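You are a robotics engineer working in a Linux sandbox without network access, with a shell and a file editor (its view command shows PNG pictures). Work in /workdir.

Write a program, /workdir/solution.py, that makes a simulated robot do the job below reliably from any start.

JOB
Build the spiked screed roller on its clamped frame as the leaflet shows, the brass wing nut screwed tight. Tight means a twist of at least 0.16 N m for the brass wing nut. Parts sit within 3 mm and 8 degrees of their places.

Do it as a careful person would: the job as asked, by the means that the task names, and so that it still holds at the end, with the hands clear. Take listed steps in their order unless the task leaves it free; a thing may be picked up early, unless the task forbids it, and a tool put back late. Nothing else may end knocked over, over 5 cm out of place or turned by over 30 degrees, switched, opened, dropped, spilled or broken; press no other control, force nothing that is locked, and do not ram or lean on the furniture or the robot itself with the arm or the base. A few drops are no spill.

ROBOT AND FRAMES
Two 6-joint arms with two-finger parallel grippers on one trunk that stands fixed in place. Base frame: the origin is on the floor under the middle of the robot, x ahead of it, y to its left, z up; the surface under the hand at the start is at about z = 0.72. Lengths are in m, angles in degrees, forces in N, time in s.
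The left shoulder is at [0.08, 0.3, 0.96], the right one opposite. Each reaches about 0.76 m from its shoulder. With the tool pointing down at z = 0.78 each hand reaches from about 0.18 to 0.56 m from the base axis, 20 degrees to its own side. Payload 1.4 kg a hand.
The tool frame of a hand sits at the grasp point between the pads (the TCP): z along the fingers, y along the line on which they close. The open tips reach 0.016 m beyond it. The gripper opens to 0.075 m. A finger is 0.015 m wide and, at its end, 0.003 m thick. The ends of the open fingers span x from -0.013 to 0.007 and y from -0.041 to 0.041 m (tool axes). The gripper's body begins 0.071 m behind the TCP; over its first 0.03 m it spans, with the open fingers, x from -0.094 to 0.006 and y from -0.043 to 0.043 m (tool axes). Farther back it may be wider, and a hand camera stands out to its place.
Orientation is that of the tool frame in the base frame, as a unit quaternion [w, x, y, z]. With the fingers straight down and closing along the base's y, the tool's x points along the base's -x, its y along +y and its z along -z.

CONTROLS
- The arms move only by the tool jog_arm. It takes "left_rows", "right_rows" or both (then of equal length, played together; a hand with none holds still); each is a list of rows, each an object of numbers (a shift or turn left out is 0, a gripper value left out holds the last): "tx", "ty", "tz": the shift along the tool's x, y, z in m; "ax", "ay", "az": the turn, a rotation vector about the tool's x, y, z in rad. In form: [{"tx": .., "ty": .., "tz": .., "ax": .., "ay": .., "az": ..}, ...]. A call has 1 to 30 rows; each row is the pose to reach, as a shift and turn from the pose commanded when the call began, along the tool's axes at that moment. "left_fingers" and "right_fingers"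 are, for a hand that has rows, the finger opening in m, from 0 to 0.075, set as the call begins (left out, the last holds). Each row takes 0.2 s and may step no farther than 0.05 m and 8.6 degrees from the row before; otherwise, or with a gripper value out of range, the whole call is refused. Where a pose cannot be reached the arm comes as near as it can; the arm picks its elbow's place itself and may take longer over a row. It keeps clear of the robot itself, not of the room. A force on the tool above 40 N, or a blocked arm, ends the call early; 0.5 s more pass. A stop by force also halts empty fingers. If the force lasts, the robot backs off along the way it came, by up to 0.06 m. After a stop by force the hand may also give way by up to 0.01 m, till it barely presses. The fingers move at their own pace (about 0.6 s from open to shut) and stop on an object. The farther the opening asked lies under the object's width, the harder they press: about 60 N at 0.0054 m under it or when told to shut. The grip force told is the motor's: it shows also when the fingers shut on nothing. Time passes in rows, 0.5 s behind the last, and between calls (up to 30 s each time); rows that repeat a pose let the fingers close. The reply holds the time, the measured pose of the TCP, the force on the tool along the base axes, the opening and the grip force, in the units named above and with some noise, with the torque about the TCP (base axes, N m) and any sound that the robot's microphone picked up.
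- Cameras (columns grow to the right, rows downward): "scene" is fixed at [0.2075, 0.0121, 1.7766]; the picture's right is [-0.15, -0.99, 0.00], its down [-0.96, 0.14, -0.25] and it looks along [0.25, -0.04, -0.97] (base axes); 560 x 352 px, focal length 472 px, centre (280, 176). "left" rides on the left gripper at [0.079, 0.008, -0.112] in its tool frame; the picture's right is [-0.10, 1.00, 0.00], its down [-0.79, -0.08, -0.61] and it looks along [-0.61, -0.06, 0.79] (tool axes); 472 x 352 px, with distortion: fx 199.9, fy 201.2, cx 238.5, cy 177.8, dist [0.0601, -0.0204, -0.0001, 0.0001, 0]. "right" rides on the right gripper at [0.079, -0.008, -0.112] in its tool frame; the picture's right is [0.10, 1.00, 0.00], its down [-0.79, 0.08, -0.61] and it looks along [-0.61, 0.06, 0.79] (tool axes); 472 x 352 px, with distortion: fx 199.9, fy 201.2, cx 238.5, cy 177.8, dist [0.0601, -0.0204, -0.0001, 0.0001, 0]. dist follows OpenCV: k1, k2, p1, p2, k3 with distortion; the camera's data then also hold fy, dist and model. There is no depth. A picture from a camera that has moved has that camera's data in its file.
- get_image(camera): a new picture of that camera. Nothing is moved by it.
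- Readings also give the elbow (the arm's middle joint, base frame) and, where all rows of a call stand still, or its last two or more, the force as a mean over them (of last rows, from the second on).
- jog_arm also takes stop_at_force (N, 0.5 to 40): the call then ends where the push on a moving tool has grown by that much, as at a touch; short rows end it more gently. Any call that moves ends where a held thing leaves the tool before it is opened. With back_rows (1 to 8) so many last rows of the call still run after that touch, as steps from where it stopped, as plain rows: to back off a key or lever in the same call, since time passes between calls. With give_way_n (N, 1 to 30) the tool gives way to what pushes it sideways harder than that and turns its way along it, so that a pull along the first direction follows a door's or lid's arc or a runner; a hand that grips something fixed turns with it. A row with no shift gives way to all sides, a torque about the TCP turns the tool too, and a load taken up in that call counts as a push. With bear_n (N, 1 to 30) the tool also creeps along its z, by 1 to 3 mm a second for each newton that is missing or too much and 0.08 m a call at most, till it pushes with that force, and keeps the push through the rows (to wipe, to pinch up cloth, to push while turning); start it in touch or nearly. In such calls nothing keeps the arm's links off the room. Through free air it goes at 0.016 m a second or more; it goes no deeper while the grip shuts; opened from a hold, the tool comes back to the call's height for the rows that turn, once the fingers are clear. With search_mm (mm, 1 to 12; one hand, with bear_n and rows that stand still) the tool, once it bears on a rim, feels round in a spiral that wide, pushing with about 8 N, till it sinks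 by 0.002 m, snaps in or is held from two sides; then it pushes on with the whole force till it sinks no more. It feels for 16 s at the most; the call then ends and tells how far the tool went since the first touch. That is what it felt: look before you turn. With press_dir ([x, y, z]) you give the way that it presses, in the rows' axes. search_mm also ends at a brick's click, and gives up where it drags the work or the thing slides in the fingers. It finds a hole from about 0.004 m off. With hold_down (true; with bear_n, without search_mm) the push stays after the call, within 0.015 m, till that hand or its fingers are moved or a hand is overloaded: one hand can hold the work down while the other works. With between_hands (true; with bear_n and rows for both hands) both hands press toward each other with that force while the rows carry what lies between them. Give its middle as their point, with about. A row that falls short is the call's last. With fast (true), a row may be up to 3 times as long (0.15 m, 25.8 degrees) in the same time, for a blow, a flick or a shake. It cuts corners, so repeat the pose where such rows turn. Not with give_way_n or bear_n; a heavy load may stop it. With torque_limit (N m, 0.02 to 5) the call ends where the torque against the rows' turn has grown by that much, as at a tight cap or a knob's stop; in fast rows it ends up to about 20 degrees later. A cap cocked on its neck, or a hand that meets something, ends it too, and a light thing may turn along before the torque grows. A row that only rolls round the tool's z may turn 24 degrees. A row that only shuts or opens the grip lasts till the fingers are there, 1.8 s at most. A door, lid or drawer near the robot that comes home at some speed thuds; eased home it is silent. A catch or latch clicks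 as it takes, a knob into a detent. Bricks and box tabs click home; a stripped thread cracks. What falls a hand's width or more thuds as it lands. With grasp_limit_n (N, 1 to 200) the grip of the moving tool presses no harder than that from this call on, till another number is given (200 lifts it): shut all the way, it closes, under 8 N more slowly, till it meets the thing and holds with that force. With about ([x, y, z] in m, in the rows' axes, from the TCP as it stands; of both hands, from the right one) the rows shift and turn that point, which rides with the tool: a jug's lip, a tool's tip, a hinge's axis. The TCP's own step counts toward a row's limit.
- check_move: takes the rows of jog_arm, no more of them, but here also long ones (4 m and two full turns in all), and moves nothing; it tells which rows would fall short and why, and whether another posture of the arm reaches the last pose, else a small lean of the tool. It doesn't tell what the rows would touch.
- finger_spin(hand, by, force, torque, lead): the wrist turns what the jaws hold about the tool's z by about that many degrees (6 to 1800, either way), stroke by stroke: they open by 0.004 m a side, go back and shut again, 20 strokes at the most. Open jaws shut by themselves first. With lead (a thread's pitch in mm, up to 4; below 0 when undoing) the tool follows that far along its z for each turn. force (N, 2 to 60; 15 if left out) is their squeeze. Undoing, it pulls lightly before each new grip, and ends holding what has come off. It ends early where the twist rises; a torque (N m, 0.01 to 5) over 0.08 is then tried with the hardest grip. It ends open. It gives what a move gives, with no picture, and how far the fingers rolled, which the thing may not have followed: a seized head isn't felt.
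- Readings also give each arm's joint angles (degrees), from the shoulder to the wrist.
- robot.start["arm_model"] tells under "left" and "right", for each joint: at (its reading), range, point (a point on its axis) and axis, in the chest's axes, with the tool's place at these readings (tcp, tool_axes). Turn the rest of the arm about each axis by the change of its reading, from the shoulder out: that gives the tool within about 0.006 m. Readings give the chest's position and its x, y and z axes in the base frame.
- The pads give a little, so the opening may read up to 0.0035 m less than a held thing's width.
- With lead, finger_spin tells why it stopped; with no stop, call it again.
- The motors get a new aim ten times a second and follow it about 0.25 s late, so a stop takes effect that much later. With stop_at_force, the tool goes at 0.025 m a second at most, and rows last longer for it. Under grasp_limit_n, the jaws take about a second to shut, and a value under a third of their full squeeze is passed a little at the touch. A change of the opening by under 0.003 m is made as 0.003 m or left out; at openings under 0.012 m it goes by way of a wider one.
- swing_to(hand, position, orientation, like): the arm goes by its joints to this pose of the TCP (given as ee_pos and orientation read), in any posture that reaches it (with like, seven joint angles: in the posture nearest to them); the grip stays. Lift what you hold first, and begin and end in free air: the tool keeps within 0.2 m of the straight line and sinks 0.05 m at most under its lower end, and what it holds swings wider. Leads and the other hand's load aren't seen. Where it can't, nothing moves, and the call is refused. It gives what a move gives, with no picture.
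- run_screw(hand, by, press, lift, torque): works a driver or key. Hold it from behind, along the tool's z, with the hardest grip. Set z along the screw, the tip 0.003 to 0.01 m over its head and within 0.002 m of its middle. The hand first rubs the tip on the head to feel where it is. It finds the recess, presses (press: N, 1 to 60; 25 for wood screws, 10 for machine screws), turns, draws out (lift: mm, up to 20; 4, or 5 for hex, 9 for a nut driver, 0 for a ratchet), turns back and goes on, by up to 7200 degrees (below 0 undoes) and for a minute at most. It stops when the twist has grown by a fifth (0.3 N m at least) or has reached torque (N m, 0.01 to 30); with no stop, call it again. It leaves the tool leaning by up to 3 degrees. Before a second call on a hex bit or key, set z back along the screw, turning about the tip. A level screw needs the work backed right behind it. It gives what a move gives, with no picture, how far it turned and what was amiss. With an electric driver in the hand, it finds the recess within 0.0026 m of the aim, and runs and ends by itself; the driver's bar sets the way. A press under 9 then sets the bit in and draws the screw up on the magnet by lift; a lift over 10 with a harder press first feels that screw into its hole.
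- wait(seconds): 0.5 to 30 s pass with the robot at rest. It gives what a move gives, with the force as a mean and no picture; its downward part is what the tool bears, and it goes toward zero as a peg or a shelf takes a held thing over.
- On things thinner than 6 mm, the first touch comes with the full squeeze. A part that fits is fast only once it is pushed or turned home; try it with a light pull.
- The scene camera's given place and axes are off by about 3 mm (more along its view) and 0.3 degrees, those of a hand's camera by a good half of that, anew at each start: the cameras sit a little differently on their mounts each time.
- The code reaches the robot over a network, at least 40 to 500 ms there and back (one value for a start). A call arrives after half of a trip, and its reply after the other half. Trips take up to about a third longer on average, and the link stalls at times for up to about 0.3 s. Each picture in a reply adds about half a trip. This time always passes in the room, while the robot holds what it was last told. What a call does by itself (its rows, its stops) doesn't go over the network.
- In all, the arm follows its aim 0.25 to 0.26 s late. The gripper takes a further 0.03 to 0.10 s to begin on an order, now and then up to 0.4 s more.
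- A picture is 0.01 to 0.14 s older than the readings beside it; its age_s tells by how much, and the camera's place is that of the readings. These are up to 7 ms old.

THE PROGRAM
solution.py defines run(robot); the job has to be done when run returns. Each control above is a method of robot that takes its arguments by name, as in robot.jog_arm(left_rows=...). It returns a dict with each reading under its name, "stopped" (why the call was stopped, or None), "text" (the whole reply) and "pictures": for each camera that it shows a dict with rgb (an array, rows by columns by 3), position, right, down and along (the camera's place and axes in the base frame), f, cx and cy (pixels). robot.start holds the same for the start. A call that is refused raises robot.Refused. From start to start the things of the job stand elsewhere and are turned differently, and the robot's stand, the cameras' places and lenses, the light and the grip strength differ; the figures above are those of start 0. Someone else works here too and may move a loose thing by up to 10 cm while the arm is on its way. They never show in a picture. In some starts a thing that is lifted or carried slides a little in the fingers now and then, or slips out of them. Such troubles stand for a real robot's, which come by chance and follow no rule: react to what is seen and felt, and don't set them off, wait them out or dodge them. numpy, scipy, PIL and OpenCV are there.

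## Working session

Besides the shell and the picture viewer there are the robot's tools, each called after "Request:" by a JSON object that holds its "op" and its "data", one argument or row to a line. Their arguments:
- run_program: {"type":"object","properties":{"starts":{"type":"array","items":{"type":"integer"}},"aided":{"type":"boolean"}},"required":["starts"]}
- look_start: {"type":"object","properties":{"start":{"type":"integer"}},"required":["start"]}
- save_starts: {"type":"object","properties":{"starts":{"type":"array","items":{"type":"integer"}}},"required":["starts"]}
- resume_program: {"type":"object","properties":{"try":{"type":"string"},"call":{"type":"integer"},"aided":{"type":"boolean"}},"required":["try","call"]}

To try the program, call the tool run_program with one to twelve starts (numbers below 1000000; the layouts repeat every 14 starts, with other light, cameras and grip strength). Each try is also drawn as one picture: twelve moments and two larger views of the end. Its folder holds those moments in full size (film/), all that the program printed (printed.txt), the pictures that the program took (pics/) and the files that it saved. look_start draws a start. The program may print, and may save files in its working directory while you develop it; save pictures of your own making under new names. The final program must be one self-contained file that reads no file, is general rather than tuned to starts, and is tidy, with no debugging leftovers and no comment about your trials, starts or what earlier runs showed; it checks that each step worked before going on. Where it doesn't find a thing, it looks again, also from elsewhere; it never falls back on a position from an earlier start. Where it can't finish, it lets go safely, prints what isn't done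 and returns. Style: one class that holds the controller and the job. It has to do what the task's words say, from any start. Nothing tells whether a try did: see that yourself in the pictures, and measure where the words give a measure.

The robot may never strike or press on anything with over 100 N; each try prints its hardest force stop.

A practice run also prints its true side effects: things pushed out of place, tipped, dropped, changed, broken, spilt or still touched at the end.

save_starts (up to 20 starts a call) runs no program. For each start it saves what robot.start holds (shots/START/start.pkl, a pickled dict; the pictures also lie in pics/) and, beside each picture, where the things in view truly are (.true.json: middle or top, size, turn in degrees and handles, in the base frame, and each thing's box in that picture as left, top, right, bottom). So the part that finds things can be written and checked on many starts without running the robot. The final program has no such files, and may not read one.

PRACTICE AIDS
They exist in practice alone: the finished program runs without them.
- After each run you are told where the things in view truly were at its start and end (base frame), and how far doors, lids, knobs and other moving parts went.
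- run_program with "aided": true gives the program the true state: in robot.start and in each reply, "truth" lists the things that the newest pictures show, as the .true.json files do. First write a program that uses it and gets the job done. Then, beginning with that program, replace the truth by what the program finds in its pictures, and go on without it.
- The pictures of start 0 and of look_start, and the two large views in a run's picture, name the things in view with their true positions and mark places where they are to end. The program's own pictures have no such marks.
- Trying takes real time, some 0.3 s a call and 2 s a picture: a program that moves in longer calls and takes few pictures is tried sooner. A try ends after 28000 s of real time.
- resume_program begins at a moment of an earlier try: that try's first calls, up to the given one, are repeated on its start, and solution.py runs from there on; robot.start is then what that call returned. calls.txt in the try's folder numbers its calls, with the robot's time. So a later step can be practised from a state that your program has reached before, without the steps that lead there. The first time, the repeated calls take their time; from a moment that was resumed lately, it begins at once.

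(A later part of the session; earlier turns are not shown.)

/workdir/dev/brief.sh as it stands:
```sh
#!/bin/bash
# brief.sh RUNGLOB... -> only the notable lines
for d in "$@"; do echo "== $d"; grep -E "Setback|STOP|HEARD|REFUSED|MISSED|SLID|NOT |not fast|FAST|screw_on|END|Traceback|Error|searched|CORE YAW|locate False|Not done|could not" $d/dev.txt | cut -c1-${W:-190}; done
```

Request:
{"op": "run_program", "data": {
  "starts": [5,6,7,8],
  "aided": true
}}

```text
start 5: the program ran to its end; ended at 1294 s after 650 calls; force stops 0; side effects: none; picture: runs/047_start5/film.png
truly, at the start (base frame, m): six-sided core middle [0.561, -0.228, 0.798], turned -121.0 degrees; spike ring middle [0.388, 0.024, 0.728], turned 163.0 degrees; spike ring middle [0.314, -0.121, 0.728], turned -75.0 degrees; spike ring middle [0.66, 0.005, 0.728], turned 6.0 degrees; spike ring middle [0.582, 0.185, 0.728], turned -68.0 degrees; spike ring middle [0.625, 0.092, 0.728], turned 178.0 degrees; spike ring middle [0.332, 0.168, 0.728], turned 126.0 degrees; spike ring middle [0.46, -0.196, 0.728], turned 21.0 degrees; spike ring middle [0.421, 0.144, 0.728], turned -8.0 degrees; end disc middle [0.405, -0.054, 0.726], turned -167.0 degrees; end disc middle [0.393, -0.379, 0.726], turned 76.0 degrees; steel collar middle [0.417, -0.319, 0.725], turned 48.0 degrees; brass wing nut middle [0.49, -0.042, 0.728], turned 98.0 degrees; square walnut block middle [0.413, 0.292, 0.73], turned -91.0 degrees; short walnut block middle [0.343, 0.275, 0.73], turned -91.0 degrees; short walnut block middle [0.483, 0.275, 0.73], turned -89.0 degrees
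truly, at the end (base frame, m): spike ring middle [0.458, -0.1, 0.814], turned 122.0 degrees; spike ring middle [0.458, -0.1, 0.798], turned -118.0 degrees; spike ring middle [0.458, -0.1, 0.893], turned 0.0 degrees; spike ring middle [0.458, -0.1, 0.861], turned -178.0 degrees; spike ring middle [0.458, -0.1, 0.877], turned -178.0 degrees; spike ring middle [0.458, -0.1, 0.845], turned 122.0 degrees; spike ring middle [0.458, -0.1, 0.782], turned 2.0 degrees; spike ring middle [0.458, -0.1, 0.829], turned 2.0 degrees; end disc middle [0.458, -0.1, 0.908], turned -150.0 degrees; end disc middle [0.458, -0.1, 0.768], turned 180.0 degrees; steel collar middle [0.458, -0.101, 0.919], turned -155.0 degrees; brass wing nut middle [0.458, -0.1, 0.936], turned -20.0 degrees; blue mailer left front ear middle [0.315, -0.643, 0.721], turned to -0.0 degrees (shut 90.0, open 0.0); long walnut block middle [0.343, 0.395, 0.73], turned -90.0 degrees; blue mailer left inner wall middle [0.396, -0.564, 0.721], turned to -0.0 degrees (shut 90.0, open 0.0); blue mailer left wall top middle [0.396, -0.597, 0.721], turned to -0.0 degrees (shut 90.0, open 0.0)
truly, parts that move: blue mailer left inner wall turns from 90 (shut) to 0 (open) degrees: -0 at the start, -0 to -0 on the way, -0 at the end; blue mailer left wall top turns from 90 (shut) to 0 (open) degrees: -0 at the start, -0 to -0 on the way, -0 at the end; blue mailer left front ear turns from 90 (shut) to 0 (open) degrees: -0 at the start, -0 to -0 on the way, -0 at the end

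start 6: the program ran to its end; ended at 1222 s after 670 calls; force stops 0; side effects: none; picture: runs/047_start6/film.png
truly, at the start (base frame, m): six-sided core middle [0.624, -0.022, 0.798], turned -72.0 degrees; spike ring middle [0.468, 0.161, 0.728], turned -169.0 degrees; spike ring middle [0.291, 0.292, 0.728], turned -61.0 degrees; spike ring middle [0.557, 0.327, 0.728], turned 98.0 degrees; spike ring middle [0.443, 0.303, 0.728], turned -92.0 degrees; spike ring middle [0.594, 0.104, 0.728], turned -91.0 degrees; spike ring middle [0.367, 0.156, 0.728], turned -42.0 degrees; spike ring middle [0.582, 0.228, 0.728], turned 52.0 degrees; spike ring middle [0.357, 0.044, 0.728], turned 38.0 degrees; end disc middle [0.28, 0.128, 0.726], turned 133.0 degrees; end disc middle [0.484, -0.209, 0.726], turned -149.0 degrees; steel collar middle [0.349, -0.076, 0.725], turned -17.0 degrees; brass wing nut middle [0.332, -0.188, 0.728], turned 176.0 degrees; blue mailer left inner wall middle [0.396, -0.414, 0.721], turned to -0.0 degrees (shut 90.0, open 0.0); short walnut block middle [0.343, 0.425, 0.73], turned -91.0 degrees; square walnut block middle [0.413, 0.442, 0.73], turned -91.0 degrees
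truly, at the end (base frame, m): spike ring middle [0.458, 0.05, 0.845], turned -172.0 degrees; spike ring middle [0.457, 0.05, 0.829], turned -52.0 degrees; spike ring middle [0.457, 0.05, 0.877], turned 9.0 degrees; spike ring middle [0.457, 0.05, 0.814], turned -172.0 degrees; spike ring middle [0.458, 0.05, 0.893], turned -52.0 degrees; spike ring middle [0.458, 0.05, 0.782], turned -53.0 degrees; spike ring middle [0.458, 0.05, 0.861], turned 68.0 degrees; spike ring middle [0.458, 0.05, 0.798], turned 7.0 degrees; end disc middle [0.458, 0.05, 0.908], turned 151.0 degrees; end disc middle [0.458, 0.05, 0.768], turned -52.0 degrees; steel collar middle [0.458, 0.05, 0.919], turned -12.0 degrees; brass wing nut middle [0.458, 0.05, 0.936], turned 59.0 degrees; blue mailer left front ear middle [0.315, -0.493, 0.721], turned to -0.0 degrees (shut 90.0, open 0.0); blue mailer front wall middle [0.314, -0.6, 0.721], turned to 0.0 degrees (shut 90.0, open 0.0); long walnut block middle [0.343, 0.545, 0.73], turned -90.0 degrees; short walnut block middle [0.343, 0.425, 0.73], turned -91.0 degrees
truly, parts that move: blue mailer left inner wall turns from 90 (shut) to 0 (open) degrees: -0 at the start, -0 to -0 on the way, -0 at the end; blue mailer left wall top turns from 90 (shut) to 0 (open) degrees: -0 at the start, -0 to -0 on the way, -0 at the end; blue mailer left outer wall turns from 90 (shut) to 0 (open) degrees: -0 at the start, -0 to -0 on the way, -0 at the end; blue mailer left front ear turns from 90 (shut) to 0 (open) degrees: -0 at the start, -0 to -0 on the way, -0 at the end; blue mailer front wall turns from 90 (shut) to 0 (open) degrees: 0 at the start, 0 to 0 on the way, 0 at the end

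start 7: the program ran to its end; ended at 872 s after 656 calls; force stops 0; side effects: none; picture: runs/047_start7/film.png
truly, at the start (base frame, m): six-sided core middle [0.512, -0.16, 0.798], turned -119.0 degrees; spike ring middle [0.388, -0.295, 0.728], turned -140.0 degrees; spike ring middle [0.341, 0.219, 0.728], turned 44.0 degrees; spike ring middle [0.509, 0.056, 0.728], turned -85.0 degrees; spike ring middle [0.337, 0.075, 0.728], turned 55.0 degrees; spike ring middle [0.347, -0.027, 0.728], turned 168.0 degrees; spike ring middle [0.446, 0.169, 0.728], turned 67.0 degrees; spike ring middle [0.63, 0.005, 0.728], turned 56.0 degrees; spike ring middle [0.707, 0.219, 0.728], turned -29.0 degrees; end disc middle [0.391, -0.126, 0.726], turned 90.0 degrees; end disc middle [0.63, -0.082, 0.726], turned -161.0 degrees; steel collar middle [0.597, -0.145, 0.725], turned -80.0 degrees; brass wing nut middle [0.433, -0.204, 0.728], turned 157.0 degrees; square walnut block middle [0.413, 0.342, 0.73], turned -91.0 degrees; short walnut block middle [0.343, 0.325, 0.73], turned -91.0 degrees; short walnut block middle [0.483, 0.325, 0.73], turned -89.0 degrees
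truly, at the end (base frame, m): six-sided core middle [0.458, -0.05, 0.838], turned -121.0 degrees; spike ring middle [0.458, -0.05, 0.845], turned -60.0 degrees; spike ring middle [0.458, -0.05, 0.829], turned 0.0 degrees; spike ring middle [0.458, -0.05, 0.861], turned -60.0 degrees; spike ring middle [0.458, -0.05, 0.814], turned 60.0 degrees; spike ring middle [0.458, -0.05, 0.782], turned -180.0 degrees; spike ring middle [0.458, -0.05, 0.798], turned 60.0 degrees; spike ring middle [0.458, -0.05, 0.893], turned 59.0 degrees; spike ring middle [0.458, -0.05, 0.877], turned -121.0 degrees; end disc middle [0.458, -0.05, 0.768], turned 172.0 degrees; end disc middle [0.637, -0.065, 0.726], turned -179.0 degrees; steel collar middle [0.597, -0.145, 0.725], turned -80.0 degrees; brass wing nut middle [0.433, -0.204, 0.728], turned 157.0 degrees; blue mailer left front ear middle [0.315, -0.593, 0.721], turned to -0.0 degrees (shut 90.0, open 0.0); long walnut block middle [0.343, 0.445, 0.73], turned -90.0 degrees; blue mailer left wall top middle [0.396, -0.547, 0.721], turned to -0.0 degrees (shut 90.0, open 0.0)
truly, parts that move: blue mailer left inner wall turns from 90 (shut) to 0 (open) degrees: -0 at the start, -0 to -0 on the way, -0 at the end; blue mailer left wall top turns from 90 (shut) to 0 (open) degrees: -0 at the start, -0 to -0 on the way, -0 at the end; blue mailer left outer wall turns from 90 (shut) to 0 (open) degrees: -0 at the start, -0 to -0 on the way, -0 at the end; blue mailer left front ear turns from 90 (shut) to 0 (open) degrees: -0 at the start, -0 to -0 on the way, -0 at the end; blue mailer left back ear turns from 90 (shut) to 0 (open) degrees: 0 at the start, 0 to 0 on the way, 0 at the end; blue mailer front wall turns from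 90 (shut) to 0 (open) degrees: 0 at the start, 0 to 0 on the way, 0 at the end

start 8: the program ran to its end; ended at 966 s after 730 calls; force stops 0; side effects: none; picture: runs/047_start8/film.png
truly, at the start (base frame, m): six-sided core middle [0.599, -0.29, 0.798], turned -104.0 degrees; spike ring middle [0.329, -0.244, 0.728], turned 179.0 degrees; spike ring middle [0.251, -0.136, 0.728], turned -66.0 degrees; spike ring middle [0.501, -0.043, 0.728], turned 159.0 degrees; spike ring middle [0.292, -0.049, 0.728], turned 93.0 degrees; spike ring middle [0.445, -0.153, 0.728], turned -72.0 degrees; spike ring middle [0.404, -0.04, 0.728], turned 92.0 degrees; spike ring middle [0.409, -0.4, 0.728], turned 178.0 degrees; spike ring middle [0.58, -0.131, 0.728], turned -78.0 degrees; end disc middle [0.433, -0.522, 0.726], turned 82.0 degrees; end disc middle [0.312, -0.41, 0.726], turned 50.0 degrees; steel collar middle [0.512, -0.373, 0.725], turned -30.0 degrees; brass wing nut middle [0.57, -0.215, 0.728], turned 96.0 degrees; long walnut block middle [0.363, 0.245, 0.73], turned -89.0 degrees; long walnut block middle [0.433, 0.245, 0.73], turned -90.0 degrees; long walnut block middle [0.293, 0.245, 0.73], turned -90.0 degrees
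truly, at the end (base frame, m): spike ring middle [0.407, -0.25, 0.893], turned -141.0 degrees; spike ring middle [0.408, -0.25, 0.814], turned -141.0 degrees; spike ring middle [0.408, -0.25, 0.798], turned 159.0 degrees; spike ring middle [0.408, -0.25, 0.829], turned 39.0 degrees; spike ring middle [0.408, -0.25, 0.877], turned -21.0 degrees; spike ring middle [0.408, -0.25, 0.845], turned 99.0 degrees; spike ring middle [0.408, -0.25, 0.782], turned 159.0 degrees; spike ring middle [0.408, -0.25, 0.861], turned -21.0 degrees; end disc middle [0.408, -0.25, 0.908], turned 150.0 degrees; end disc middle [0.408, -0.25, 0.768], turned 119.0 degrees; steel collar middle [0.408, -0.25, 0.919], turned -28.0 degrees; brass wing nut middle [0.57, -0.215, 0.728], turned 96.0 degrees; parquet frame middle [0.392, 0.45, 0.736], turned -90.0 degrees; long oak block middle [0.363, 0.655, 0.73], turned -89.0 degrees; blue mailer left inner wall middle [0.346, -0.714, 0.721], turned to -0.0 degrees (shut 90.0, open 0.0); blue mailer left wall top middle [0.346, -0.747, 0.721], turned to -0.0 degrees (shut 90.0, open 0.0)
truly, parts that move: blue mailer left inner wall turns from 90 (shut) to 0 (open) degrees: -0 at the start, -0 to -0 on the way, -0 at the end; blue mailer left wall top turns from 90 (shut) to 0 (open) degrees: -0 at the start, -0 to -0 on the way, -0 at the end; blue mailer left front ear turns from 90 (shut) to 0 (open) degrees: -0 at the start, -0 to -0 on the way, -0 at the end; blue mailer left outer wall turns from 90 (shut) to 0 (open) degrees: -0 at the start, -0 to -0 on the way, -0 at the end
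```

```bash
cd /workdir; dev/brief.sh runs/047_*; grep -h sight_nut runs/047_*/dev.txt
```

```text
== runs/047_start5
[435 746s] NOT SEATED collar [('0.09', array([-0.3,  0.5, -2.3]))] [(0.908, 'disc'), (0.919, 'llar')]
[438 749s] NOT SEATED collar [('0.15', array([ 0.1, -0.1, -6.2]))] [(0.908, 'disc'), (0.919, 'llar')]
[488 835s] locate False score 0.38/0.64 moved [-0.2  4.5  0. ] vs truth [3.  2.8 0.5] tilt 0/0 dyaw -0
[507 877s] screw_on False raked to [ -6.1   9.2 -14.8] then [ -6.1   9.2 -14.8] [943.3] off 24 tilt 42 axle 0.56 at 0.7
[515 901s] screw_on False raked to [ -8.1  10.1 -13.7] then [ -8.1  10.1 -13.7] [944.4] off 24 tilt 42 axle 0.49 at -1.7
[523 926s] screw_on False raked to [ -7.8  10.3 -14.8] then [ -7.8  10.3 -14.8] [943.4] off 24 tilt 42 axle 0.50 at -1.4
[535 956s] screw_on False raked to [-10.9   8.1 -14.9] then [-10.9   8.1 -14.9] [943.1] off 24 tilt 42 axle 0.51 at -1.8
Setback: the nut does not take its thread
[563 1014s] screw_on False raked to [ -5.7  10.  -14.8] then [ -5.7  10.  -14.8] [943.6] off 24 tilt 42 axle 0.50 at 0.7
[576 1052s] screw_on True raked to [ 0.5  1.5 -3.6] then [-0.3  0.6 -3.4] [953.8, 955.5, 957.5, 956.5] off 24 tilt 42 axle 0.37 at -1.6
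  STOP 639 jog_arm stopped in row 25 (right hand): the torque grew by the amount asked; the commanded pose is now the measured one
[641 1279s] FAST idle -0.02 before 0.39 now 1.05 turned 0.6 w 0.0143 foot 0.9253
END built 13 tight True cpu 91
== runs/047_start6
[221 362s] MISSED close look 0.03 [-0.   1.1  1.7] widths [0.0708] lead [0. 0. 0.]
Setback: the ring is not where it was
[273 427s] searched [('ring', [343.0, 229.0], '0.22'), ('ring', [445.0, 300.0], '0.21'), ('ring', [558.0, 323.0], '0.20'), ('ring', [583.0, 225.0], '0.20'), ('ring', [467.0, 159.0], '0.16'),
[543 894s] screw_on True raked to [ 1.1  0.6 -3.2] then [ 0.7 -0.5 -3.4] [961.8, 961.4, 963.7, 962.4] off 17 tilt 37 axle 0.32 at 0.9
  STOP 659 jog_arm stopped in row 14 (right hand): the torque grew by the amount asked; the commanded pose is now the measured one
[661 1209s] FAST idle -0.01 before 0.17 now 0.67 turned 0.3 w 0.0140 foot 0.9263
END built 13 tight True cpu 105
== runs/047_start7
[354 522s] MISSED close look 0.34 [ 0.   1.7 -0.7] widths [0.0711] lead [0. 0. 0.]
[424 621s] MISSED close look 0.70 [-0.  -0.4 -0.7] widths [0.0, 0.0479] lead [0. 0. 0.]
[427 623s] locate False score 0.70/0.70 moved [16.9 -5.7  0. ] vs truth [-2.7 -2.9  0. ] tilt 0/0
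Setback: the disc cannot be reached
[476 676s] searched [('nut', [429.0, -214.0], '0.08'), ('collar', [597.0, -147.0], '0.26')]
Setback: no disc is in sight
[521 724s] searched [('disc', [638.0, -66.0], '0.33'), ('nut', [430.0, -214.0], '0.08'), ('collar', [598.0, -146.0], '0.33')]
Setback: the disc cannot be reached
[566 774s] searched [('nut', [429.0, -215.0], '0.08'), ('collar', [598.0, -147.0], '0.25')]
Setback: no disc is in sight
[611 822s] searched [('disc', [638.0, -66.0], '0.34'), ('nut', [430.0, -214.0], '0.08'), ('collar', [598.0, -147.0], '0.34')]
Setback: the disc cannot be reached
[656 872s] searched [('nut', [429.0, -215.0], '0.08'), ('collar', [598.0, -147.0], '0.24')]
Setback: no disc is in sight
Not done: fitting the disc, fitting the collar, fitting the nut, tightening the nut
END built 10 tight False cpu 95
== runs/047_start8
  REFUSED 9 swing_to it found no way there; nothing moved
[101 125s] SLID ['0.49', '0.73'] change [ 4.4  0.2 -5. ] [ 0.  13.1  0. ] vs truth [ 6.8 -2.1 -6.3] tilt 13/0
Setback: the disc has slid in the fingers
Setback: the core is not where it was
  REFUSED 147 swing_to it found no way there; nothing moved
[185 247s] searched [('ring', [253.0, -138.0], '0.19'), ('ring', [295.0, -51.0], '0.18'), ('ring', [331.0, -246.0], '0.18'), ('ring', [410.0, -401.0], '0.17'), ('ring', [447.0, -156.0], '0.1
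[371 563s] locate False score 0.44/0.44 moved [-10.4  -5.8   0. ] vs truth [-6.9 -7.4  0. ] tilt 0/0 dyaw 1
[374 565s] locate False score 0.28/0.46 moved [8.1 8.8 0. ] vs truth [1.1 1.4 0. ] tilt 0/0 dyaw 0
Setback: the nut cannot be reached
  STOP 522 swing_to stopped (left hand): the arm was blocked (arm near the robot's body); the commanded pose is now the measured one
[560 806s] searched [('nut', [560.0, -218.0], '0.11')]
Setback: the nut cannot be reached
  REFUSED 562 swing_to it found no way there; nothing moved
[600 844s] searched [('nut', [561.0, -218.0], '0.06')]
Setback: the nut cannot be reached
[645 886s] searched [('nut', [560.0, -217.0], '0.10')]
Setback: the nut cannot be reached
  REFUSED 647 swing_to it found no way there; nothing moved
[685 924s] searched [('nut', [561.0, -218.0], '0.06')]
Setback: the nut cannot be reached
[730 966s] searched [('nut', [561.0, -217.0], '0.11')]
Setback: the nut cannot be reached
Not done: fitting the nut, tightening the nut
END built 12 tight False cpu 136
[588 1072s] sight_nut [-0.6  1.  -0.6] -9.537149615230533 vs key -9 (np.float64(0.47), 0) (np.float64(0.43), 71)
[553 906s] sight_nut [ 1.  -1.   0.8] 2.4268579591389425 vs key 3 (np.float64(0.6), 0) (np.float64(0.42), -72)
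```

```bash
cd /workdir; ls; wc -l src/*
```

```text
__pycache__
dev
pics
runs
shots
solution.py
src
start0
v
  227 src/a_base.py
  209 src/b_shapes.py
  222 src/b_spots.py
  169 src/b_ways.py
  259 src/c_control.py
  171 src/d_plan.py
  461 src/e_job.py
 1718 total
```

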